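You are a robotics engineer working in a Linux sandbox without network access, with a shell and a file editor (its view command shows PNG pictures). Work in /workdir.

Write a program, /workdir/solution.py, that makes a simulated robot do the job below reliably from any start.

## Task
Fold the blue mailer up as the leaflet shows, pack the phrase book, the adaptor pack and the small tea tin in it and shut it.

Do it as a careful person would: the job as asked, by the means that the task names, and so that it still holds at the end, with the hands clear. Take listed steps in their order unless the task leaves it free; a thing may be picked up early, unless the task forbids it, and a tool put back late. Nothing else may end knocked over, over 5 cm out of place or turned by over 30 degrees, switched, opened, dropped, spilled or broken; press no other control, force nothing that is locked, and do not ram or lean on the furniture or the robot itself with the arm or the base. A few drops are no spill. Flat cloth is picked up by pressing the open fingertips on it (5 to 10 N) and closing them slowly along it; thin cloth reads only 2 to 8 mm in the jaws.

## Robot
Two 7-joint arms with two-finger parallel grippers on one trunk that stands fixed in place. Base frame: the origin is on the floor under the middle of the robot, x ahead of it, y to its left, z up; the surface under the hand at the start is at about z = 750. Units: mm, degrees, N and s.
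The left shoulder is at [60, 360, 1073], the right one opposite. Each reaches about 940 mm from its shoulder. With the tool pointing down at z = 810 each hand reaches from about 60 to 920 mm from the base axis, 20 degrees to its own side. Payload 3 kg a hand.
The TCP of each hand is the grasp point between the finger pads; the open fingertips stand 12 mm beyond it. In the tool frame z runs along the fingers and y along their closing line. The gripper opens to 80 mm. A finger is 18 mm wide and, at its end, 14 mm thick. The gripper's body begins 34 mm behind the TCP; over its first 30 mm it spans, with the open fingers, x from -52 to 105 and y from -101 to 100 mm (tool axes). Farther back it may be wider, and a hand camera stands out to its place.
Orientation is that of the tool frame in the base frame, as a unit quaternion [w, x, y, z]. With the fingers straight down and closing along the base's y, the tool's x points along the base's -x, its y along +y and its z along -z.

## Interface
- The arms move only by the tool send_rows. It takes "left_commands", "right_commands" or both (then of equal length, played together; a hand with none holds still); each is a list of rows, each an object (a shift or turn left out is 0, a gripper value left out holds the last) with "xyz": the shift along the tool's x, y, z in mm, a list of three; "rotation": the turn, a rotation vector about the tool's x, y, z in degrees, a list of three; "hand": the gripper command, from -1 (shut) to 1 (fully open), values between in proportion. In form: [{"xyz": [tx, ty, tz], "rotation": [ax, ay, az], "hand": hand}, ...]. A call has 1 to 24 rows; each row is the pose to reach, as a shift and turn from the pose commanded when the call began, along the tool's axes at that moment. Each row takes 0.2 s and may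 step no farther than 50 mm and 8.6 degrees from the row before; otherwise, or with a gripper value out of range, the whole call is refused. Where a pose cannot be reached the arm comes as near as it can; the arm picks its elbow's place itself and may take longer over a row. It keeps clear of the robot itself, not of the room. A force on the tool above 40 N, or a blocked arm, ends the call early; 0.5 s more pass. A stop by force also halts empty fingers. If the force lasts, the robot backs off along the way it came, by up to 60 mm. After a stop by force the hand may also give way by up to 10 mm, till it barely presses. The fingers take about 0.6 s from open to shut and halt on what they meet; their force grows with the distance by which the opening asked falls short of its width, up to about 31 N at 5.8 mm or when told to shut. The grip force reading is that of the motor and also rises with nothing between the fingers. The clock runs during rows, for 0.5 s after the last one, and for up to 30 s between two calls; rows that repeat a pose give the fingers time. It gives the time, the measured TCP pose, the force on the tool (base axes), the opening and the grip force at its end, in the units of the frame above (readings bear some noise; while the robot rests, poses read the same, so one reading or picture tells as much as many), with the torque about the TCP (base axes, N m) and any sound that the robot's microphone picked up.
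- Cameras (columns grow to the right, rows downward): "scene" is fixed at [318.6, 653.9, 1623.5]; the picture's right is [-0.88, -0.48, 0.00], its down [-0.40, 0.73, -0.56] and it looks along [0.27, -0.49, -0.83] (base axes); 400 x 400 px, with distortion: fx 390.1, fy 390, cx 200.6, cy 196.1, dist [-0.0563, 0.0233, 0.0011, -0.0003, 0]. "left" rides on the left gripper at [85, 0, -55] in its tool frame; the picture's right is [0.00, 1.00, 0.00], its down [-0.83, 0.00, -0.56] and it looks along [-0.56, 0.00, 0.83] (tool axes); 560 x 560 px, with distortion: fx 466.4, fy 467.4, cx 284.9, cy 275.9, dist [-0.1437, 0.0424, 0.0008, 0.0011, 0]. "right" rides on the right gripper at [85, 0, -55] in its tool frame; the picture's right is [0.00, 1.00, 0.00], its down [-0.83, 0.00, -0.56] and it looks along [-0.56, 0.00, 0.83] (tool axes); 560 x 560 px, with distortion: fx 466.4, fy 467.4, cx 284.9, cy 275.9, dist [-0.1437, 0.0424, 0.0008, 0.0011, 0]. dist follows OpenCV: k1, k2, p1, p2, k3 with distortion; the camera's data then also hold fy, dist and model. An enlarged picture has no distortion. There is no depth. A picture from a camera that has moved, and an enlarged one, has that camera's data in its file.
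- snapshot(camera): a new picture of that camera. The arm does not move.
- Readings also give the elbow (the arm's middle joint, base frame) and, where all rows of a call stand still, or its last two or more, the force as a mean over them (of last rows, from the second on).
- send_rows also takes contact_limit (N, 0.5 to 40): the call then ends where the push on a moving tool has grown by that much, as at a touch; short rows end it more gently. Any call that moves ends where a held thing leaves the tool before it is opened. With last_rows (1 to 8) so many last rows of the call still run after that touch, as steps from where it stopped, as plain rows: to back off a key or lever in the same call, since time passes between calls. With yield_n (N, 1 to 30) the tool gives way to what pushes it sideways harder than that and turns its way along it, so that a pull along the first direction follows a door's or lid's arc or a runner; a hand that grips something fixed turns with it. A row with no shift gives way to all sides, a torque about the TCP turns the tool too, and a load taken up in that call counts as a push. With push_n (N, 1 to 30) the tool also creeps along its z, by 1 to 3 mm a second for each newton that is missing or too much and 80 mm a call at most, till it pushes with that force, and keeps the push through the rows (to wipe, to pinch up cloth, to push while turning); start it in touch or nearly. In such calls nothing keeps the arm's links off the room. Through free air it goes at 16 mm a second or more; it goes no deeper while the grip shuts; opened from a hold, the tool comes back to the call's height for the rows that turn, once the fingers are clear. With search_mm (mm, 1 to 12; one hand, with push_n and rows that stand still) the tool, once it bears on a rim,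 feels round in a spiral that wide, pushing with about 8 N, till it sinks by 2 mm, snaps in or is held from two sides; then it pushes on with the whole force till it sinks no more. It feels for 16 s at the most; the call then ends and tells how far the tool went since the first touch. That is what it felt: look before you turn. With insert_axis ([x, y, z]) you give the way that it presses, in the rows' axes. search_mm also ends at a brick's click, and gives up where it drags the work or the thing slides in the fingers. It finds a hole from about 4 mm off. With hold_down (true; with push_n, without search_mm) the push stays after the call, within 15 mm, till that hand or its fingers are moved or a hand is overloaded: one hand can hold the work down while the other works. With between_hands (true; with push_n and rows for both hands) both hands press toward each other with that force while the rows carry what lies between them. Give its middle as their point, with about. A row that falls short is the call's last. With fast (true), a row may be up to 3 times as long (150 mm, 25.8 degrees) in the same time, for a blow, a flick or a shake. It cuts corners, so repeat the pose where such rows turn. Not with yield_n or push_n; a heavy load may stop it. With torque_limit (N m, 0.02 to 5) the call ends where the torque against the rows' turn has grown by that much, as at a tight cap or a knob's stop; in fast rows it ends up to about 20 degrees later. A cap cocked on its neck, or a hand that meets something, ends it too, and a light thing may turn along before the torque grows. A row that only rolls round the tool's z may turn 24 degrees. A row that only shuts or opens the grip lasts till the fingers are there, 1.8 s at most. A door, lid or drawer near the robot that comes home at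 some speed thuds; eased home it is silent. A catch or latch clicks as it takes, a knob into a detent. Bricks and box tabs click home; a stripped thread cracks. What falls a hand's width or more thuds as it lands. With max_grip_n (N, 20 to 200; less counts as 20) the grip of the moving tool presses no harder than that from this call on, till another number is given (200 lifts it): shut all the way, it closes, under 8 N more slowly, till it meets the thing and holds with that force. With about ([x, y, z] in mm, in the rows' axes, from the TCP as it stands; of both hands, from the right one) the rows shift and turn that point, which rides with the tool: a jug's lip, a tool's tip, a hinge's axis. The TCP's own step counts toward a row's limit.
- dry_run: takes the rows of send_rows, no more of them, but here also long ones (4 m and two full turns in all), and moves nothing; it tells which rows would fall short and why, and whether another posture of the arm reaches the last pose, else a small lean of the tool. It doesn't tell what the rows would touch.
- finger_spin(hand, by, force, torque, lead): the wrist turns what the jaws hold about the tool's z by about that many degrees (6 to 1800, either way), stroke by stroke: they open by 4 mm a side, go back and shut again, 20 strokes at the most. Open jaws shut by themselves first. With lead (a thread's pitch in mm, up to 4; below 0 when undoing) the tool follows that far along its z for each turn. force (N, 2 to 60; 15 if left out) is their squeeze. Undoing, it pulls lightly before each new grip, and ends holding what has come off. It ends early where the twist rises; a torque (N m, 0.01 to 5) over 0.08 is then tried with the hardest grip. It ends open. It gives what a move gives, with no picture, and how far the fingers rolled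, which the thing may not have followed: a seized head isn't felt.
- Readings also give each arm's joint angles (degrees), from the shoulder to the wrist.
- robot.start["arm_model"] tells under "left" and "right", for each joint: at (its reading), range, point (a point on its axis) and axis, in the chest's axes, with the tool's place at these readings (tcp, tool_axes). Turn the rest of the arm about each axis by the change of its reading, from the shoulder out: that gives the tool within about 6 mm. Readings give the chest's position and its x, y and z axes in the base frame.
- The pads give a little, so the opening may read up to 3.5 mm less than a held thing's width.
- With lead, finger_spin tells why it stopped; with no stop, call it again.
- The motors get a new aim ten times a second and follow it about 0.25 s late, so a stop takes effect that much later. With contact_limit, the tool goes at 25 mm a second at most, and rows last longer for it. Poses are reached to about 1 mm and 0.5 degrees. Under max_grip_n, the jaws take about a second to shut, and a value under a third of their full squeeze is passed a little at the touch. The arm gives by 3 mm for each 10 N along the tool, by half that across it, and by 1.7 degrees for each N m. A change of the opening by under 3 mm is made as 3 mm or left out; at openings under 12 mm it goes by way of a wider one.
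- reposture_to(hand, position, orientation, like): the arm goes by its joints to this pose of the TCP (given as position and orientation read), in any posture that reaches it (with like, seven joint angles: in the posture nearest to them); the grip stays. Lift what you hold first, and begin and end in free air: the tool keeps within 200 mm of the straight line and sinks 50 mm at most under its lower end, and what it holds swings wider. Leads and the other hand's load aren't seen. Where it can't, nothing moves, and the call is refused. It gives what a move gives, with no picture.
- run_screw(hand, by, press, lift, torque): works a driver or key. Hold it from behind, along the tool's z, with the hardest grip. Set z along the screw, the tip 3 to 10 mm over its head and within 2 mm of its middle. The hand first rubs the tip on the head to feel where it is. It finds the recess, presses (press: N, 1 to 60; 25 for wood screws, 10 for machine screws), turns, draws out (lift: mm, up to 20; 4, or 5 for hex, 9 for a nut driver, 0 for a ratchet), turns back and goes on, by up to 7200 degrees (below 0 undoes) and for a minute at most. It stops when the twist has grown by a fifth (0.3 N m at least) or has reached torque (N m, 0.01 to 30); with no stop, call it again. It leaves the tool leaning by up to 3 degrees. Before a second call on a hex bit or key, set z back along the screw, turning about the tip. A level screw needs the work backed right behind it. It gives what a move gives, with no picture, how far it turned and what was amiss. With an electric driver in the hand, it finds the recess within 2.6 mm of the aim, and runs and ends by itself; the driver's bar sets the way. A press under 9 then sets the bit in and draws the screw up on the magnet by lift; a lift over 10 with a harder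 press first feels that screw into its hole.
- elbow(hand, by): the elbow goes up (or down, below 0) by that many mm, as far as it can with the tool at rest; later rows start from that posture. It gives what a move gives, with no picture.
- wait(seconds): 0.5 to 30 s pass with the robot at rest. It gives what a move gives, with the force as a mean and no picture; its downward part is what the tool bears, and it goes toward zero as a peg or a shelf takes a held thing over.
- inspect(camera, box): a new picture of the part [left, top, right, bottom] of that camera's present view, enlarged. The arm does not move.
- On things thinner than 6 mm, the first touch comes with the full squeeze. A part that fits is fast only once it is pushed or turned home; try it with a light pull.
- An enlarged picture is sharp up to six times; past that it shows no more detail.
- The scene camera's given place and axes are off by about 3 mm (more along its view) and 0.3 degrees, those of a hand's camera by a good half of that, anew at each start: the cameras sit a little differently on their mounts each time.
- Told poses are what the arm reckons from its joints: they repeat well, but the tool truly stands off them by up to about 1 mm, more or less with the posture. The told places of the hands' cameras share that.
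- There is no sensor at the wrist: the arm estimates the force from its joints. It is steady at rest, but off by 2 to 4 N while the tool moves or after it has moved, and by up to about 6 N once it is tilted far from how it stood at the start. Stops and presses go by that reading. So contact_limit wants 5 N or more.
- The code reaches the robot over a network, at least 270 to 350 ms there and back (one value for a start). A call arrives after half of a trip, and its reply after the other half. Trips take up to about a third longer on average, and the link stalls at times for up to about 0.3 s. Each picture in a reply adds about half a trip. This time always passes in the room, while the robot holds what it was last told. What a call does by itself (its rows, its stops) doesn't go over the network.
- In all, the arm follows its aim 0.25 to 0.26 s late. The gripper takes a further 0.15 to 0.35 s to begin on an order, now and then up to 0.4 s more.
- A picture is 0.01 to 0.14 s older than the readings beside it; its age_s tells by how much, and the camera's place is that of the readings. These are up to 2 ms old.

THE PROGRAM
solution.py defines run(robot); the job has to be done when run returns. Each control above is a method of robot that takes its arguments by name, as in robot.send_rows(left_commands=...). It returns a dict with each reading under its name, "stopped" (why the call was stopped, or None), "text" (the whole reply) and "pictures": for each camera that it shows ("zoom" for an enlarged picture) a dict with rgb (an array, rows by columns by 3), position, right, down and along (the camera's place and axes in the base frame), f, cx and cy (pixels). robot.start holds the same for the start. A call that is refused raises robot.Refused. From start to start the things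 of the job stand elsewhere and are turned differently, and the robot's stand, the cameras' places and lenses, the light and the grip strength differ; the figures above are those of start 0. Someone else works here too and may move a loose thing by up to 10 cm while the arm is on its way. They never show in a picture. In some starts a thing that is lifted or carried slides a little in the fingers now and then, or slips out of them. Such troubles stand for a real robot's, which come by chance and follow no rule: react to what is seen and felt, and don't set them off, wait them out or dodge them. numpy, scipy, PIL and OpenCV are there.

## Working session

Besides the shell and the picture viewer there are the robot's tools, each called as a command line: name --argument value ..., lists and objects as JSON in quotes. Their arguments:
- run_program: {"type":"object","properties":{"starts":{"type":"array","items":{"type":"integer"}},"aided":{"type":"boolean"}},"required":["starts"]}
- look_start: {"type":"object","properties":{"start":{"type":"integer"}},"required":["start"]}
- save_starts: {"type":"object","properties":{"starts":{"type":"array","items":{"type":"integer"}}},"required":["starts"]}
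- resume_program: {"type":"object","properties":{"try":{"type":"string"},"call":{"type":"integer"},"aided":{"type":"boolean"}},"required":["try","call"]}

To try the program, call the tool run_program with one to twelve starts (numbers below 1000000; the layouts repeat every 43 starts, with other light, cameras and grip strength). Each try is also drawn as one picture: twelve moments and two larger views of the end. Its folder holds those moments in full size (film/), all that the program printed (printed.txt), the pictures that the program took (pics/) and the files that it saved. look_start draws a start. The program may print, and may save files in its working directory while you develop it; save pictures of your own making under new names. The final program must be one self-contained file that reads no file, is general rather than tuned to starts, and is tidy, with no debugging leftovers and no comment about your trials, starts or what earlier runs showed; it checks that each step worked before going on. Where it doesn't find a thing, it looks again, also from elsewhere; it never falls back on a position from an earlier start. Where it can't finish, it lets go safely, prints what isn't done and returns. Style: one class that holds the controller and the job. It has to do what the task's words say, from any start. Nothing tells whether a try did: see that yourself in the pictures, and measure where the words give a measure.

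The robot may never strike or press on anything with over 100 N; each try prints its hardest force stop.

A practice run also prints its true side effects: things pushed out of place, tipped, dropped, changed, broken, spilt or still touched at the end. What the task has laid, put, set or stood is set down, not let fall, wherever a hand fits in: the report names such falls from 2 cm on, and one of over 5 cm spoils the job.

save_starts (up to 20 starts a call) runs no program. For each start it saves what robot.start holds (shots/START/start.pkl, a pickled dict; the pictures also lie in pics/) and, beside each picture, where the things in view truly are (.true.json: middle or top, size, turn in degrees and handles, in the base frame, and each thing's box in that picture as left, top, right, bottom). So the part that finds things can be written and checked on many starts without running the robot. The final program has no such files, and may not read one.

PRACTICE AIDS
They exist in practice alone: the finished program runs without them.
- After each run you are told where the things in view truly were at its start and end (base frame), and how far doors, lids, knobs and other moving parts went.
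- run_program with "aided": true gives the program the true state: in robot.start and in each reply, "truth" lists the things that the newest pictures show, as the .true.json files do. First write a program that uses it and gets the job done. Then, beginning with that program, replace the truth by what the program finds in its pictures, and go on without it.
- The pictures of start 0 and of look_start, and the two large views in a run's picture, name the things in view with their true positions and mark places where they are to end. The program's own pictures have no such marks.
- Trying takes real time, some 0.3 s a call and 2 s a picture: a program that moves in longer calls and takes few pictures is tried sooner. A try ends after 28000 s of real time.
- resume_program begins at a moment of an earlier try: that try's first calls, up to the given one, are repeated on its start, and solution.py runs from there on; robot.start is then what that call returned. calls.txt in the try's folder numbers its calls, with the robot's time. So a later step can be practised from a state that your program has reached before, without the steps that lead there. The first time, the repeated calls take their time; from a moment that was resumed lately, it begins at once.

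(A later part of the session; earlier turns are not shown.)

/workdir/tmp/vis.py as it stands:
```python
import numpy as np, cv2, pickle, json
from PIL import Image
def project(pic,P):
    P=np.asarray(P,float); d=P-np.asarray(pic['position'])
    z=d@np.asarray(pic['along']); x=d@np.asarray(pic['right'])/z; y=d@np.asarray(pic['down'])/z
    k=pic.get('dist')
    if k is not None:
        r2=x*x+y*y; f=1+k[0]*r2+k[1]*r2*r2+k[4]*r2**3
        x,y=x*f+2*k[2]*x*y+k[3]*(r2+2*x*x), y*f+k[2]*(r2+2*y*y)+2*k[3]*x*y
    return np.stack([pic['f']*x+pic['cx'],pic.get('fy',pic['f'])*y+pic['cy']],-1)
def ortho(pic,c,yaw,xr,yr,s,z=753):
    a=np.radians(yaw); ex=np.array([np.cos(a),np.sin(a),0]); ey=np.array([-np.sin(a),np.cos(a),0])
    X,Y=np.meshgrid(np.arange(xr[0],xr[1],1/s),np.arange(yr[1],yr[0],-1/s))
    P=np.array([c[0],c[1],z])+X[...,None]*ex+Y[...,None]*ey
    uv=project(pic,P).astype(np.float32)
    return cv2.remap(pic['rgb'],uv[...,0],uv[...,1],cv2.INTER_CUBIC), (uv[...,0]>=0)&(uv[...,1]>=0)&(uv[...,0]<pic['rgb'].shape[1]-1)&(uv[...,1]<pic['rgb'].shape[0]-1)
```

```bash
cd /workdir; cat src/g_lid.py src/y_run.py; cat tmp/dry.py
```

```text
    # ------------------------------------------------------------------ lid

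    def roll_wing(self, hand):
        """Pinch a wing of the lid and roll it inward about its crease."""
        if hand == 'right':
            self.clamp_against(hand)
        else:
            self.clamp_for_lid()
        s, lid = SIDES[hand], self.state['back'] + self.state['lid']

        def pose(angle):
            along = s * X * cos(angle) + rising(lid + 90) * sin(angle)
            R = tool_axes(-rising(lid) * cos(25) - along * sin(25), along * cos(25) - rising(lid) * sin(25))
            return self.at(LID_HINGE + s * 82 * X + 80 * rising(lid) + 34 * along, R, TCP)

        first = self.state[f'{hand} wing']
        self.hover(hand, self.drawn_back(pose(first), 70), width=40)
        self.move(hand, pose(first), step=15)
        self.pinch(hand, 'wing')
        self.expect({f'{hand} wing': 64, 'lid': self.state['lid']})
        self.move(hand, *map(pose, sweep(first, 112, 20)))
        self.wait(4)
        self.move(hand, *map(pose, sweep(112, 70, 6)))
        self.grip(hand, 20)
        self.move(hand, self.drawn_back(pose(70), 110))
        self.look(hand, focus=(0, 50, 30))

    def clamp_for_lid(self):
        if self.holding['right'] != ('front', 42):
            self.let_go('right')
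            self.let_go('left')
            self.look('left', 'right')
            self.clamp('right', 42, 12)
            self.look('left', focus=(0, 50, 30))

    def roll_tuck(self):
        """Pinch the tuck and fold it far over, letting the lid lean back to make room for the hand."""
        self.clamp_for_lid()

        def pose(lid, tuck, back=0):
            point = LID_HINGE - 50 * X + LID_LENGTH * rising(lid) + (48 + back) * rising(lid + tuck)
            return self.at(point, tool_axes(-rising(lid + tuck), -X), TCP)

        lid, tuck = self.state['back'] + self.state['lid'], self.state['tuck']
        self.hover('left', pose(lid, tuck + 20, 60), width=50)
        self.move('left', pose(lid, tuck + 8, 20), pose(lid, tuck), step=15)
        self.pinch('left', 'tuck')
        self.expect({'lid': -30, 'tuck': 71})
        stations = np.array([(lid, tuck), (60, max(tuck, 50)), (40, 95), (22, 123)])
        self.move('left', *(pose(*angles) for a, b in zip(stations, stations[1:]) for angles in sweep(a, b, 8)))
        self.wait(5)
        self.move('left', *(pose(*angles) for angles in sweep(stations[-1], (75, 72), 11)))
        self.wait(2)
        self.grip('left', 20)
        self.move('left', pose(75, 72, 50), self.shifted(pose(75, 72, 50), -60, 0, 40))
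        self.look('left', focus=(0, 50, 30))

    def beside_lid(self, hand, lid, depth, width, gap=0):
        """Jaws from the side, one finger behind the lid and one in front of its wing."""
        s, along, inward = SIDES[hand], rising(lid), rising(lid + 90)
        middle = -s * X * cos(17) + inward * sin(17)
        across = inward * cos(17) + s * X * sin(17)
        R = tool_axes(middle * sin(72) - along * cos(72), -along * sin(72) - middle * cos(72))
        point = LID_HINGE + s * (82 - depth) * X + 68 * along - inward * (HALF + gap) + across * width / 2
        return self.at(point, R, TIP, width)

    def set_wings(self):
        """Fold both wings till they stay square, and swing the lid forward by them."""
        self.let_go('right')
        self.look('left', 'right', focus=(0, 50, 30))
        lid = self.state['back'] + self.state['lid']

        def both(stations, down=0):
            return {hand: [self.shifted(self.beside_lid(hand, *station), 0, 0, -down) for station in stations]
                    for hand in SIDES}

        def outside(hand, lid):
            s, pose = SIDES[hand], self.beside_lid(hand, lid, -45, 40, 6)
            high = Pose(self.shifted(pose, s * 40, -20, 110).p, self.at(TCP, aim(90 - 90 * s, 30)).R, 40)
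            return [high, self.shifted(pose, s * 20, 0, 50), pose]

        for hand in SIDES:
            self.hover(hand, *outside(hand, lid))
        self.expect({'left wing': 95, 'right wing': 95, 'lid': 22})
        self.move_both(both([(lid, depth, 40, 6) for depth in np.linspace(-40, 28, 12)]))
        self.move_both(both([(lid, 28, width, gap) for width, gap in ((36, 4), (32, 2), (28, 1), (24, 0), (20, 0),
                                                                      (16, 0), (16, 0))]))
        self.move_both(both([(angle, 28, 16) for angle in sweep(lid, 138, 18)], down=3))
        self.wait(4)
        self.move_both(both([(angle, 28, 16) for angle in sweep(138, 114, 6)], down=1))
        self.move_both(both([(114, *station) for station in ((28, 24, 1), (28, 30, 3), (10, 32, 4), (-45, 32, 6))]),
                       step=10)
        self.move_both({hand: outside(hand, 114)[1::-1] for hand in SIDES})
        self.look('left', 'right', focus=(0, 20, 30))

    def astride_tuck(self, lid, tuck):
        """Jaws round the tuck's crease: one fingertip on the tuck, the other on or above the lid."""
        half = (180 - tuck) / 2
        width = 56 * sin(half) + CARD * cos(half)
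        pointing = max(lid + 180 - half, 270)
        point = LID_HINGE + LID_LENGTH * rising(lid) + 28 * rising(lid + tuck) + HALF * rising(lid + tuck - 90)
        return self.over_lid(point + rising(pointing + 90) * width / 2, pointing, width)

    def over_lid(self, point, pointing, width):
        down = rising(pointing)
        return self.at(point, tool_axes(down * sin(80) - X * cos(80), X * sin(80) + down * cos(80)), TIP, width)

    def shut(self):
        """Steer the tuck in behind the front wall and press the lid home; the left hand backs the box."""
        lid, tuck = min(self.state['back'] + self.state['lid'], 134), self.state['tuck']

        def backstop(gap, z):
            return self.at((-15, 58 + gap, z), aim(90, 36), (-8.5, 0, 11), 60)

        def pressing(lid, width, half):
            pointing = lid + 180 - half
            point = LID_HINGE + (LID_LENGTH - 28) * rising(lid) + HALF * rising(lid - 90)
            return self.over_lid(point - rising(pointing + 90) * width / 2, pointing, width)

        self.park('right')
        self.hover('left', self.at((-150, 130, 200), aim(150, 30)), backstop(40, 120), backstop(10, 40))
        self.holding['left'] = 'behind'
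        self.move('left', backstop(0.5, 40), step=3)
        first = self.astride_tuck(lid, tuck)
        self.hover('right', self.shifted(first, 0, 0, 90), self.shifted(first, 0, 0, 15))
        self.expect({'lid': 90, 'tuck': 88})
        stations = np.array([(lid, tuck), (136, 88), (140, 122), (165, 122)])
        self.move('right', first, step=4)
        for a, b in zip(stations, stations[1:]):
            self.move('right', *(self.astride_tuck(*angles) for angles in sweep(a, b, 10)))
        self.move('right', *(pressing(165, *jaws) for jaws in sweep((30, 29), (42, 66), 7)))
        self.move('right', *(pressing(angle, 42, min(angle - 100, 78)) for angle in sweep(165, 187, 8)))
        self.move('right', self.shifted(self.target['right'], 0, 0, 90))
        self.let_go('left')
        self.move('left', self.at((-150, 130, 200), aim(150, 30)))
        self.look('left', 'right')

    # ------------------------------------------------------------------ the job

    def back_off(self):
        """After trouble: free both hands, whatever they touch."""
        for hand in SIDES:
            for _ in range(2):
                try:
                    self.settle(hand)
                    self.let_go(hand, anyhow=True)
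                    pose = self.measured(hand)
                    self.move(hand, Pose(vec(*pose.p[:2], max(pose.p[2], TABLE + 200)), pose.R))
                    self.park(hand)
                    break
                except (RuntimeError, self.robot.Refused):
                    continue

    def ensure(self, goal, done, step, tries=4):
        """Repeat a step till its result shows; tell whether it did."""
        for _ in range(tries):
            try:
                if self.troubled:
                    self.troubled = False
                    self.back_off()
                    self.look_again()
                if done():
                    return True
                step()
            except (RuntimeError, self.robot.Refused) as trouble:
                print(f'{goal}: {trouble}')
                self.troubled = True
        return not self.troubled and done()

    def look_again(self):
        if any(self.state[key] for key in JOINTS):
            self.unsure = self.loose_joints()
            self.look('left', 'right')
        else:
            self.find_blank()

    def goals(self):
        """The job in its order: each goal, how to tell that it is reached, and the step toward it."""
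        angle = self.state

        def at_work_place():
            return np.hypot(angle['x'] - self.work_x, angle['y'] - WORK_Y) < 14 and abs(angle['yaw']) < 6

        def survey():
            self.park('right')
            self.find_blank()
            self.choose_work_place()

        yield 'find the blank', lambda: self.work_x is not None, survey
        yield 'bring the blank to the work place', at_work_place, self.drag, 12
        yield 'check the cameras', lambda: self.mount_doubt < 1, self.calibrate
        yield 'lift the front wall', lambda: angle['front'] > 15, self.lift_front
        yield 'fold the front wall', lambda: angle['front'] > 60, self.fold_front
        yield 'lift the lid', lambda: self.point('tuck', 0, 278)[2] > 35, self.lift_lid
        yield 'pull the back wall up', lambda: angle['back'] > 25, self.pull_back_wall
        yield 'fold the back wall', lambda: angle['back'] > 58, self.fold_back
        yield 'stand both walls upright', lambda: angle['front'] > 82, self.set_walls
        yield 'turn the mailer', lambda: abs(angle['yaw'] + 90) < 8, self.turn_round
        for hand, walls in (('left', ('front', 'back')), ('right', ('back', 'front'))):
            for wall in walls:
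                yield (f'fold the {hand} {wall} ear', lambda: angle[f'{hand} {wall} ear'] > 65,
                       lambda: self.fold_ear(hand, wall))
            yield (f'lift the {hand} side', lambda: self.point(f'{hand} inner', 215 * SIDES[hand], 0)[2] > 14,
                   lambda: self.lift_side(hand))
            yield f'lock the {hand} side', lambda: hand in self.locked, lambda: self.roll_side(hand)
        for hand in ('right', 'left'):
            yield f'fold the {hand} wing', lambda: angle[f'{hand} wing'] > 48, lambda: self.roll_wing(hand)
        yield 'fold the tuck', lambda: angle['tuck'] > 55, self.roll_tuck
        yield ('set the wings', lambda: min(angle['left wing'], angle['right wing']) > 87 and angle['lid'] > 8,
               self.set_wings)
        yield 'shut the lid', lambda: angle['lid'] > 85, self.shut

    def run(self):
        for goal in self.goals():
            if not self.ensure(*goal):
                print(f'Not done: could not {goal[0]}, nor do what follows it.')
                break
        else:
            print('The mailer is folded, packed and shut.')
        self.back_off()


def run(robot):
    MailerJob(robot).run()
"""offline check of src/: clearances (hand-hand, table, panels) and reach.  args: X=465 only=(names) draw=((func,line),..)"""
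import sys,pickle,glob; sys.path.insert(0,'/workdir/tmp')
import numpy as np, geo, kin, caps
from scipy.spatial.transform import Rotation as Rot
kw={a.split('=')[0]:eval(a.split('=',1)[1]) for a in sys.argv[1:]}
src=''.join(open(f).read() for f in sorted(glob.glob('/workdir/src/[a-y]_*.py'))); LINES=src.split('\n')
G={}; exec(compile(src,'sol','exec'),G); J=G['MailerJob']
st=pickle.load(open('/workdir/shots/18/start.pkl','rb'))
NAME={'front':'fw','back':'bw','lid':'l','tuck':'tf',**{f'{h} {a}':h[0]+b for h in('left','right') for a,b in (('front ear','fe'),('back ear','be'),('wall','ow'),('top','wt'),('inner','iw'),('wing','lw'))}}
class Fake:
    Refused=KeyError
    def __init__(s):
        s.arm={h:kin.Arm(st,h) for h in ('left','right')}; s.q={h:s.arm[h].q0.copy() for h in s.arm}; s.gf={h:0 for h in s.arm}
        q=lambda v:Rot.from_quat([*v[1:],v[0]]).as_matrix()
        s.P={h:[np.array(st[h+'_position']),q(st[h+'_orientation']),80.] for h in s.arm}; s.start=s.rd(); s.t=0; s.n=0; s.ims=[]; s.Q={}; s.on=True
    def rd(s):
        L={'stopped':None,'text':'heard click'}
        for h,(p,R,w) in s.P.items():
            x,y,z,q=Rot.from_matrix(R).as_quat(); L.update({h+'_position':list(p),h+'_orientation':[q,x,y,z],h+'_width':max(w,2.6),h+'_wrist_force':[0,0,0],h+'_grasp_force':20*(w<1),h+'_elbow':[0,0,0]})
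        return L
    def send_rows(s,left_commands=None,right_commands=None,**k):
        rows={h:r for h,r in (('left',left_commands),('right',right_commands)) if r}; P0={h:list(s.P[h]) for h in rows}; c=s.c; W={}
        f=sys._getframe(1); chain=[]
        while f and f.f_code.co_name not in('ensure','run'):
            if f.f_code.co_name not in('move','move_both','hover','grip','pinch','<lambda>','look_'): chain.append((f.f_code.co_name,f.f_lineno))
            f=f.f_back
        show=not kw.get('only') or any(n in kw['only'] for n,_ in chain)
        def note(k,v,j):
            if k not in W or v<W[k][0]: W[k]=(v,j)
        n=len(next(iter(rows.values()))); s.t+=.85+.2*n; s.n+=1; now={NAME[k]:c.state[k] for k in NAME}
        moving={NAME[k] for k in c.unsure if abs(now[NAME[k]]-s.Q.get(NAME[k],0))>3} if chain[0][0]!='look' else set()
        for _ in range(4): moving|={k for k,v in geo.PAN.items() if v[0] in moving}
        o,M=c.place()
        for j in range(n):
            for h,r in rows.items():
                p,R,w=P0[h]; r=r[j]; s.P[h]=[p+R@np.array(r['xyz']),R@G['rotation'](np.array(r['rotation'])),(r['hand']+1)*40 if 'hand' in r else s.P[h][2]]
                s.q[h],e=s.arm[h].ik(*s.P[h][:2],s.q[h],it=25); lim=s.arm[h].lim; m=np.degrees(np.minimum(s.q[h]-lim[:,0],lim[:,1]-s.q[h]))
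                if e>2: note(h[0]+'REACH',-e,j)
                if m.min()<4: note(h[0]+'J%d'%(m.argmin()+1),m.min(),j)
            if not show: continue
            d,a_,b_=caps.gap(s.q['left'],s.q['right'])
            if d<kw.get('arm',30): note('ARM '+a_+'/'+b_,d,j)
            H=[(M.T@(p-o),M.T@R,w) for p,R,w in s.P.values()]
            for k_,d in geo.clear(now,H,16).items():
                own=k_[2][:2]!='o.'
                if own and (d>kw.get('lim',5) or k_[2] in moving or 'lr'[k_[0]] not in [h[0] for h in rows] or chain[0][0] in('drag','turn_round')): continue
                if own and k_[1][:3] in('tip','mid','up+','up-') and (d>-1.5 or chain[0][0] in ('pin','lift_edge')) and chain[0][0] not in('look','park') and not kw.get('tips'): continue
                note('lr'[k_[0]]+'.'+k_[1]+'/'+k_[2],d,j)
        if W and show: print('<'.join(f'{a}:{b}' for a,b in chain),' '.join(f'{k}:{v:.0f}@{j}' for k,(v,j) in sorted(W.items())))
        if chain[0][1] in kw.get('draw',()): s.ims.append(geo.draw({**now,**kw.get('q',{})},H,**kw.get('view',{})))
        return s.rd()
    def wait(s,seconds): s.t+=seconds+.35; return s.rd()
    def elbow(s,hand,by):
        a=s.arm[hand]; q=s.q[hand]
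        for _ in range(60):
            t,Q,P,Z=a.fk(q); n=np.linalg.svd(np.r_[np.cross(Z,t-P).T/300,Z.T])[2][-1]; g=(a.fk(q+.01*n)[2][3,2]-P[3,2])/.01
            q2,e=a.ik(*s.P[hand][:2],q+n*np.clip(g/600,-.08,.08),it=5)
            if e<1: q=q2
        s.q[hand]=q; return s.rd()
    def reposture_to(s,hand,position,orientation,like):
        s.P[hand][:2]=np.array(position),Rot.from_quat([*orientation[1:],orientation[0]]).as_matrix()
        s.q[hand],e=s.arm[hand].ik(*s.P[hand][:2],np.radians(like),it=200); s.t+=2; return s.rd()
F=Fake()
class Dry(J):
    def picture(s,h): F.t+=.5; return None
    def fit(s,views,start,*a,**k): F.Q={NAME[k]:s.state[k] for k in NAME}; return dict(start),1
    def refit(s,views): return (dict(s.state) if s.state['x'] else {**s.state,**dict(zip(('x','y','yaw'),kw.get('at',(560,50,-100))))}),1
    def choose_work_place(s): s.work_x=kw.get('X',465)
    def find_item(s,name,*a,**k): return None
c=F.c=Dry(F)
if 'hook' in kw: exec(open(kw['hook']).read())
c.run(); print('time %.0f calls %d'%(F.t,F.n))
if F.ims: geo.cv2.imwrite('/workdir/tmp/o.png',np.hstack(F.ims))
```

```bash
cd /workdir; grep -n "def " tmp/st.py | head -60; sed -n '/def pack/,/^def [a-oq-z]/p' tmp/st.py | head -60; cat tmp/vt.py; cat shots/18/pics/*left*.true.json | head -c 3000; ls shots/18/pics; ls runs | tail -5; ls runs/071_start18
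```

```text
1:def front(c):
12:    def push(a):
22:def back1(c):
29:    def arc(l):
35:def back2(c):
37:    def grip(P,t,r=40,w=None):
47:def back3(c):
57:def clamp(c,g,x,b=80,lean=None):
60:    def P(a,r=48,dz=0): return c.at(x,-56.5-r*cos(a),1.45+r*sin(a)+dz,c.M@rx(90-a)@c.M.T@c.tool(90-90*s,lean or (25 if s>0 else 28)),(0,0,0))
63:def turn(c,g,X,Y,yaw):
72:def ear(c,h,s,k,top=141):
75:    def P(e,d=(0,0,0)):
87:def side1(c,h,s):
91:    def arc(p):
96:def side2(c,h,s):
98:    def I(v,t,w): return c.at(s*v[0],-5,v[1],c.tool(-90,0,-s*t),(0,s*(w/2+14.5),12),w)
99:    def O(v,t,w): return c.at(s*v[0],-5,v[1],c.tool(-90,0,-s*t),(0,-s*w/2,12),w)
100:    def P(b,p,t,w,r=44):
115:def park(c,h):
118:def unclamp(c,g):
120:def backhold(c,g,s,N=6):
126:def squeeze(c,top=148):
128:    def P(k,b,d=(0,0)):
135:def frame(c,p,z,x,pt=(0,0,0),w=None):
139:def wing(c,h,s,top=112):
141:    def P(e,back=0,w=None):
147:def tuck(c,h,x=-35):
149:    def P(a,t,back=0): return frame(c,HINGE+A(x,0,0)+109.5*V(a)+(48+back)*V(a+t),-V(a+t),A(np.sign(x),0,0))
154:def pack(c,name,x,z,tilt,h='right'):
160:def wedge(c,apex,a,m,n,half,lam,r,w,clear,flip=-1):
163:def side(c,s,a,r,w,clear=0,dz=0): return wedge(c,HINGE+A(s*82,0,dz)+68*V(a),V(a),A(-s,0,0),V(a+90),17,72,r,w,clear)
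164:def capture(c,end=134):
177:def leave(c,h,s,a):
180:def shut(c,a0=134,x=0):
182:    def P(a,r,w,k=0,half=25,d=(0,0,0)):
def pack(c,name,x,z,tilt,h='right'):
    t=c.T[name]; wd=t['size'][0]; p=A(*t['centre'][:2],t['foot_top_z'][0]+16); az=(t['yaw']+90-150)%180+150; R=rz(az)@np.diag([1.,-1,-1])
    c.go(h,(p+A(0,0,120),R),(p+A(0,0,25),R),w=wd+20); c.go(h,(p,R),step=6); c.grip(h,0,'grip',max_grip_n=20)
    R2=c.tool(-90,0,tilt); P=lambda dz:c.at(x,-4,z+dz+wd/2*abs(sin(tilt)),R2,(0,0,16))
    c.go(h,(p+A(0,0,30),R),(p+A(0,0,90),R),c.at(200,-20,95,c.tool(-90),(0,0,16)),c.at(x,-10,85,c.tool(-90),(0,0,16)),P(55),tag='over')
    c.go(h,P(12),step=10); c.go(h,P(.5),step=3,tag='set'); c.grip(h,wd+8,'open'); p,R,w=P(0); c.go(h,(p-R[:,2]*75,R),step=15,tag='out'); c.go(h,c.at(200,-20,110,c.tool(-90)))
def wedge(c,apex,a,m,n,half,lam,r,w,clear,flip=-1):
"""offline vision helpers"""
import sys,pickle,json,time,numpy as np,cv2,glob
G={}
exec(''.join(open(f).read() for f in sorted(glob.glob('/workdir/src/[a-y]_*.py'))),G)
globals().update({k:v for k,v in G.items() if k[0]!='_'})
class Shot:
    def __init__(s,reading,pic): s.start=reading; s.pic=pic
    def snapshot(s,camera): return {'pictures':{camera:s.pic}}
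def view_of(reading,pic,hand):
    j=MailerJob(Shot(reading,pic)); return j,j.picture(hand)
def overlay(j,v,st,gain=190):
    im=np.clip(v.rgb**.7*gain*(.6+.4*v.known[...,None]),0,255).astype(np.uint8); m=j.match_edges(v,st,3); R,t=j.frames(st)
    P=j.project(v,st,np.einsum('nij,nj->ni',R[RIM_PANEL],RIM_POINT)+t[RIM_PANEL])
    for p,u,c in zip(P,m['usable'],m['close']):
        if u: cv2.circle(im,tuple(np.int32(np.round(p))),1,(0,255,0) if c else (255,0,0),-1)
        elif 0<=p.min() and p.max()<599: im[int(p[1]+.5),int(p[0]+.5)]=(255,255,0)
    return im
def save(ims,n=3,name='/workdir/tmp/o.png',size=None):
    if size: ims=[cv2.resize(i,(size,size),interpolation=cv2.INTER_AREA) for i in ims]
    ims=ims+[ims[0]*0]*(-len(ims)%n if len(ims)>n else 0)
    cv2.imwrite(name,np.vstack([np.hstack(ims[i:i+n]) for i in range(0,len(ims),n)])[...,::-1])
{"time_s": 0.0, "things": [{"name": "blue mailer", "centre": [481.0, 73.0, 751.0], "size": [186.0, 113.0, 3.0], "yaw": 8.0, "tilt": 0, "foot_top_z": [750.0, 753.0], "box": [74, -22, 270, 152]}, {"name": "phrase book", "centre": [441.0, -316.0, 762.0], "size": [52.0, 78.0, 16.0], "yaw": 159.0, "tilt": 0, "foot_top_z": [754.0, 770.0]}, {"name": "blue mailer inside", "top": [480.0, 77.0, 753.0], "size": [142.0, 86.0], "yaw": 8.0}, {"name": "adaptor pack", "centre": [480.0, -229.0, 763.0], "size": [40.0, 62.0, 18.0], "yaw": 152.0, "tilt": 0, "foot_top_z": [754.0, 772.0]}, {"name": "small tea tin", "centre": [514.0, -154.0, 762.0], "size": [48.0, 48.0, 17.0], "yaw": 156.0, "tilt": 0, "foot_top_z": [754.0, 771.0]}, {"name": "gift tray", "centre": [473.0, -245.0, 754.0], "size": [130.0, 280.0, 9.0], "yaw": 156.0, "tilt": 0, "foot_top_z": [750.0, 759.0]}, {"name": "blue mailer right back ear", "centre": [583.0, 173.0, 751.0], "handles":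 [[602.0, 172.0, 751.0]], "moves": "turns", "axis": [0.14, -0.99, 0.0], "pivot": [558.0, 171.0, 751.0], "now": 0.0, "shut_open": [90.0, 0.0], "box": [272, 113, 339, 184]}, {"name": "blue mailer back wall", "centre": [469.0, 158.0, 751.0], "moves": "turns", "axis": [0.99, 0.14, 0.0], "pivot": [473.0, 129.0, 751.0], "now": -0.0, "shut_open": [90.0, 0.0], "box": [241, -22, 342, 125]}, {"name": "blue mailer right outer wall", "centre": [602.0, 90.0, 751.0], "moves": "turns", "axis": [0.14, -0.99, 0.0], "pivot": [573.0, 86.0, 751.0], "now": -0.0, "shut_open": [90.0, 0.0], "box": [132, 128, 281, 214]}, {"name": "blue mailer right lid wing", "centre": [559.0, 256.0, 751.0], "handles": [[577.0, 271.0, 751.0]], "moves": "turns", "axis": [0.14, -0.99, 0.0], "pivot": [538.0, 251.0, 751.0], "now": 0.0, "shut_open": [90.0, 0.0], "box": [344, 83, 474, 157]}, {"name": "blue mailer right wall top", "centre": [634.0, 95.0, 751.0], "moves": "turns", "axis": [0.14, -0.99, 0.0], "pivot": [631.0, 95.0, 751.0], "now": 0.0, "shut_open": [90.0, 0.0], "box": [157, 195, 278, 219]}, {"name": "blue mailer lid", "centre": [457.0, 241.0, 751.0], "moves": "turns", "axis": [0.99, 0.14, 0.0], "pivot": [465.0, 186.0, 751.0], "now": -0.0, "shut_open": [90.0, 0.0], "box": [327, -22, 490, 108]}, {"name": "blue mailer right inner wall", "centre": [666.0, 100.0, 751.0], "handles": [[686.0, 103.0, 751.0]], "moves": "turns", "axis": [0.14, -0.99, 0.0], "pivot": [637.0, 96.0, 751.0], "now": 0.0, "shut_open": [90.0, 0.0], "box": [158, 202, 284, 271]}, {"name": "blue mailer right front ear", "centre": [607.0, 6.0, 751.0], "handles": [[626.0, 13.0, 751.0]], "moves": "turns", "axis": [0.14, -0.99, 0.0], "pivot": [582.0, 0.0, 751.0], "now": -0.0, "shut_open": [90.0, 0.0], "box": [68, 146, 147, 211]}, {"name": "blue mailer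 front wall", "centre": [493.0, -12.0, 751.0], "moves": "turns", "axis": [-0.99, -0.14, 0.0], "pivot": [489.0, 17.0, 751.0], "now": 0.0, "shut_open": [90.0, 0.0], "box": [-5, -18, 138, 162]}, {"name": "leaflet", "centre": [818.0, 230.0, 883.0], "size":000_left.json
000_left.png
000_left.true.json
000_right.json
000_right.png
000_right.true.json
000_scene.json
000_scene.png
000_scene.true.json
067_start18
068_start18
069_start18
070_start18
071_start18
calls.txt
film
film.png
log.pkl
pics
printed.txt
solution.py
```

```bash
cd /workdir; cat tmp/lib.py; cat tmp/mos.py
```

```text
import numpy as np, pickle
from scipy.spatial.transform import Rotation as Rot
from PIL import Image

def quat(q): return Rot.from_quat([q[1],q[2],q[3],q[0]]).as_matrix()
DOWN=np.diag([-1.,1,-1])
def rz(a): return Rot.from_euler('z',a,degrees=True).as_matrix()
def ry(a): return Rot.from_euler('y',a,degrees=True).as_matrix()
def rx(a): return Rot.from_euler('x',a,degrees=True).as_matrix()
def rv(R): return Rot.from_matrix(R).as_rotvec(degrees=True)
def vr(v): return Rot.from_rotvec(v,degrees=True).as_matrix()
A=lambda *a: np.array(a,float)
sin=lambda a: np.sin(np.radians(a))
cos=lambda a: np.cos(np.radians(a))
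class Count:
    def __init__(s,r): s.r=r; s.n=0; s.start=r.start; s.Refused=r.Refused
    def __getattr__(s,k):
        def f(**kw): s.n+=1; return getattr(s.r,k)(**kw)
        return f
class C:
    def __init__(s,robot):
        s.r=Count(robot); s.last=robot.start; s.T={}
        s.P={}; s.sync('left'); s.sync('right'); s.n=0; s.only=None; s.log=[]; s.Q={}; s.dry=False; s.skip=()
        s.truth(robot.start)
    def sync(s,h):
        s.P[h]=(np.array(s.last[h+'_position']),quat(s.last[h+'_orientation']),s.last[h+'_width'])
    def truth(s,r=None):
        for t in (r or s.last).get('truth') or []: s.T[t['name'].replace('blue mailer ','')]=t
        if 'blue mailer' in s.T:
            m=s.T['blue mailer']; s.o=A(m['centre'][0],m['centre'][1],750); s.M=rz(m['yaw'])
    def path(s,h,way,step=40,rstep=8):
        p0,R0,w0=s.P[h]; out=[]
        sg=1 if h=='left' else -1
        def az(p,R):
            v=np.cross(R[:,2],A(0,0,-1)); n=np.linalg.norm(v)
            x=vr(v/max(n,1e-9)*np.degrees(np.arctan2(n,-R[2,2])))@R[:,0]
            cut=np.degrees(np.arctan2(p[1]-sg*360,p[0]-60))-sg*45
            return (np.degrees(np.arctan2(x[1],x[0]))-cut)%360+cut
        a0,a1=az(p0,R0),az(*way[0][:2])
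        if abs(a1-a0)>150:
            way=[(p0+(np.array(way[0][0])-p0)*f,rz(a0+(a1-a0)*f-180)@DOWN) for f in (1/3,2/3)]+list(way)
        for q in way:
            p,R=np.array(q[0],float),q[1]; w=q[2] if len(q)>2 and q[2] is not None else None; v=rv(R0.T@R)
            n=int(max(1,np.ceil(np.linalg.norm(p-p0)/step),np.ceil(np.linalg.norm(v)/rstep)))
            low=lambda f:min((p0+(p-p0)*f+R0@vr(v*f)@A(x,k*((w0 if w is None else w0+(w-w0)*f)/2+14.5),12))[2] for x in (-7,7) for k in (-1,1))-750
            fs=[0]
            while fs[-1]<1-1e-9:
                f=fs[-1]; g=min(1,f+1/n); z=low(f)
                while low(g)<12 and z-low(g)>max(3,.6*(z-3)) and g-f>1e-3: g=f+(g-f)*.7
                fs.append(g)
            out+=[(p0+(p-p0)*f,R0@vr(v*f),None if w is None else w0+(w-w0)*f) for f in fs[1:]]
            p0,R0,w0=p,R,w0 if w is None else w
        return out
    def go(s,h,*way,w=None,step=40,rstep=8,tag='',soft=False,**kw):
        poses=s.path(h,way,step,rstep)
        while poses:
            ch,poses=poses[:24],poses[24:]
            pa,Ra,wa=s.P[h]; rows=[]
            for q,Q,v in ch:
                r=dict(xyz=list(Ra.T@(q-pa)),rotation=list(rv(Ra.T@Q)))
                v=w if w is not None else v
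                if v is not None: r['hand']=float(np.clip(v/40-1,-1,1)); wa=v
                rows.append(r)
            s.last=s.r.send_rows(**{h+'_commands':rows},**kw)
            s.P[h]=(ch[-1][0],ch[-1][1],wa)
            if s.last['stopped'] and 'held thing left' in s.last['stopped'] and not soft:
                print('LEFT',s.last['stopped'][:30]); s.sync(h); poses=ch[int(s.last['stopped'].split('row ')[1].split()[0])-1:]+poses; continue
            if s.last['stopped']:
                print('STOP',s.last['stopped'][:100]); s.sync(h)
                if not soft: s.rep(h,'stop'); raise SystemExit
                break
            if 'short by' in s.last['text'] or 'out of reach' in s.last['text']: s.sync(h); s.rep(h,'SHORT'); s.post(); raise SystemExit
        if tag or s.last['stopped'] or any(k in s.last['text'] for k in ('short','click','sound','heard')): s.rep(h,tag)
        return s.last
    def grip(s,h,w,tag='',n=1,**kw):
        return s.go(h,*[s.P[h][:2]]*n,w=w,tag=tag,**kw)
    def rep(s,h,tag=''):
        L=s.last; f=lambda v:','.join('%.1f'%x for x in v); g=lambda v:','.join('%.0f'%x for x in v)
        o='right' if h=='left' else 'left'
        p=np.array(L[h+'_position']); R=quat(L[h+'_orientation'])
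        e=p-s.P[h][0]
        T={t['name'].replace('blue mailer ',''):t for t in L.get('truth') or []}
        m=T.get('blue mailer'); oF=s.M.T@np.array(L[o+'_wrist_force'])
        s.Q=getattr(s,'Q',{}); s.Q.update({''.join(w[0] for w in k.split()):t['now'] for k,t in T.items() if 'now' in t})
        if m:
            Mm=rz(m['yaw']); om=A(m['centre'][0],m['centre'][1],750)
            s.log.append((tag,dict(s.Q),[(Mm.T@(np.array(L[k+'_position'])-om),Mm.T@quat(L[k+'_orientation']),L[k+'_width']) for k in ('left','right')])); pickle.dump(s.log,open('log.pkl','wb'))
        print(f"+{s.r.n} {tag} {h[0]}",'e',g(s.M.T@e),'r',g(s.M.T@rv(R@s.P[h][1].T)),'F',g(s.M.T@np.array(L[h+'_wrist_force'])),'w%.1f g%.0f'%(L[h+'_width'],L[h+'_grasp_force']),*(('oF',g(oF)) if np.linalg.norm(oF)>3 else ()),*[l[:150] for l in L['text'].split('\n') if 'sound' in l or 'short' in l or 'heard' in l or 'click' in l],
          '|',*((g(s.M.T@(np.array(m['centre'])-s.o)),'%.0f'%m['yaw'],m['tilt']) if m else ()),' '.join(f"{''.join(w[0] for w in k.split())}={t['now']:.0f}" for k,t in sorted(T.items()) if abs(t.get('now',0))>1.5 and (s.only is None or ''.join(w[0] for w in k.split()) in s.only)))
    def press(s,h,n,rows=3,hold=True):
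        s.last=s.r.send_rows(**{h+'_commands':[{}]*rows},push_n=n,hold_down=hold); s.sync(h); s.rep(h,'press')
    def wait(s,h,t=.5,tag='wait'):
        s.last=s.r.wait(seconds=t); s.rep(h,tag)
    def keep(s,name,pic):
        Image.fromarray(pic['rgb']).save(name+'.png'); pickle.dump(pic,open(name+'.pkl','wb'))
    def snap(s,cam,name=None):
        r=s.r.snapshot(camera=cam); s.truth(r); s.last={**s.last,'truth':r['truth']}
        if name and not s.dry: s.keep(name,r['pictures'][cam])
        return r
    def over(s,h,name=None,y=40):
        R=s.tool(-90)@ry(-34).T
        R=ry(34)@DOWN
        s.go(h,(s.W(0,y,340)+A(20,0,0),R),w=80)
        r=s.snap(h,name); print('joints seen',sum('now' in t for t in r['truth']))
    def pt(s,h,pt):
        L=s.last; s.truth(); m=s.T['blue mailer']
        return np.round(rz(m['yaw']).T@(np.array(L[h+'_position'])+quat(L[h+'_orientation'])@A(*pt)-A(m['centre'][0],m['centre'][1],750)),1)
    def W(s,x,y,z): return s.o+s.M@A(x,y,z)
    def tool(s,cam,lean=0,side=0):
        """orientation in mailer frame: cam = azimuth of camera side; lean>0 leans toward the camera"""
        return s.M@rz(cam)@ry(lean)@rx(side)@np.diag([1.,-1,-1])
    def at(s,x,y,z,R,pt=(0,0,12),w=None):
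        return (s.W(x,y,z)-R@A(*pt),R,w)
    def ang(s,n):
        for t in s.last.get('truth') or []:
            if t['name']=='blue mailer '+n: return t['now']
    def drag(s,h,X,Y,yaw,N=7,cam=90,y=20,lean=15):
        s.truth(); T=lambda: s.tool(cam,lean); z=2.5+8*sin(lean)
        s.go(h,s.at(0,y,60,T()),s.at(0,y,16,T()),w=80); s.go(h,s.at(0,y,z-N/2.1,T()),step=4,tag='dragpress')
        o0=s.o.copy(); y0=np.degrees(np.arctan2(s.M[1,0],s.M[0,0])); way=[]
        n=int(max(np.linalg.norm(A(X,Y,750)-o0)/10,abs(yaw-y0)/4))+1
        for f in np.linspace(0,1,n+1)[1:]:
            s.o=o0+(A(X,Y,750)-o0)*f; s.M=rz(y0+(yaw-y0)*f); way.append(s.at(0,y,z-N/2.1,T()))
        s.go(h,*way,tag='drag'); s.go(h,s.at(0,y,30,T()),tag='dragged'); s.truth()
    def free(s,h,d=(0,0,40)):
        p,R,w=s.P[h]; s.go(h,(p+s.M@A(*d),R)); s.sync(h)
    def hold(s,h,x,y,R,N=20,top=80,w=30,only=False):
        pt=min([(5,k*(w/2+14.5),8) for k in (1,-1)],key=lambda p:(R@A(*p))[2]); H=lambda z:s.at(x,y,z+6.9 if z>0 or not s.dry else 7,R,pt)
        s.go(h,H(top),H(12),w=w); f0=s.last[h+'_wrist_force'][2]
        if only: return
        s.go(h,H(3),H(-1),H(-3),H(-5),step=6)
        d=s.last[h+'_position'][2]-s.P[h][0][2]; k=np.clip((s.last[h+'_wrist_force'][2]-f0)/max(d,.1),1.8,3.5)
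        s.go(h,H(-5+d-N/k),step=3,tag='hold')
    def see(s,h,tag='see',cams=('scene',)):
        for cam in cams: s.last={**s.last,'truth':s.r.snapshot(camera=cam)['truth']}; s.rep(h,tag)
    def post(s):
        if not s.dry: print(*[','.join('%.0f'%v for v in s.last[k]) for k in ('left_elbow','left_joint angles','right_elbow','right_joint angles')])
    def up(s,h):
        s.last=s.r.elbow(hand=h,by=300); s.post()
    def expect(s,skip=None,**q):
        if s.dry: s.Q.update(q)
        if skip is not None: s.skip=skip.split()
    def go2(s,wl,wr,tag='',step=40,**kw):
        """both hands, waypoints in pairs"""
        P={'left':[],'right':[]}; keep=dict(s.P)
        for a,b in zip(wl,wr):
            seg={h:s.path(h,[q],step) for h,q in (('left',a),('right',b))}; n=max(map(len,seg.values()))
            for h in P:
                P[h]+=seg[h]+[seg[h][-1]]*(n-len(seg[h])); e=seg[h][-1]; s.P[h]=(e[0],e[1],s.P[h][2] if e[2] is None else e[2])
        s.P=keep
        for i in range(0,len(P['left']),24):
            cmd={}
            for h in P:
                pa,Ra,wa=s.P[h]; rows=[]
                for q,Q,v in P[h][i:i+24]:
                    r=dict(xyz=list(Ra.T@(q-pa)),rotation=list(rv(Ra.T@Q)))
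                    if v is not None: r['hand']=float(np.clip(v/40-1,-1,1)); wa=v
                    rows.append(r)
                cmd[h+'_commands']=rows; s.P[h]=(q,Q,wa)
            s.last=s.r.send_rows(**cmd,**kw)
            if s.last['stopped'] or 'short by' in s.last['text']:
                print('STOP',s.last['stopped']); s.sync('left'); s.sync('right'); s.rep('left','stop'); raise SystemExit
        if tag: s.rep('left',tag)
import sys,pickle,json,numpy as np,cv2
sys.path.insert(0,'tmp')
from vis import *
def mosaic(i,s=.3):
    st=pickle.load(open(f'shots/{i}/start.pkl','rb'))
    # robot view: up = +X, right = -Y
    img=None
    for c in ('scene',):
        o,m=ortho(st['pictures'][c],(0,0),-90,(-800,600),(100,1150),s,750)
        img=o*m[...,None]
    img=np.ascontiguousarray(img)
    for X in range(200,1200,200): cv2.line(img,(0,int((1150-X)*s)),(8,int((1150-X)*s)),(255,255,0)); cv2.putText(img,str(X),(9,int((1150-X)*s)+4),0,.35,(255,255,0))
    for Y in range(-400,800,200): cv2.line(img,(int((800-Y)*s),img.shape[0]-8),(int((800-Y)*s),img.shape[0]),(255,255,0)); cv2.putText(img,str(Y),(int((800-Y)*s)-10,img.shape[0]-10),0,.35,(255,255,0))
    cv2.putText(img,str(i),(380,15),0,.6,(255,0,0),2)
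    return img
ims=[mosaic(int(a)) for a in sys.argv[1:]]
Image.fromarray(np.vstack([np.hstack(ims[i:i+4]) for i in range(0,len(ims),4)])).save('tmp/m.png')
```

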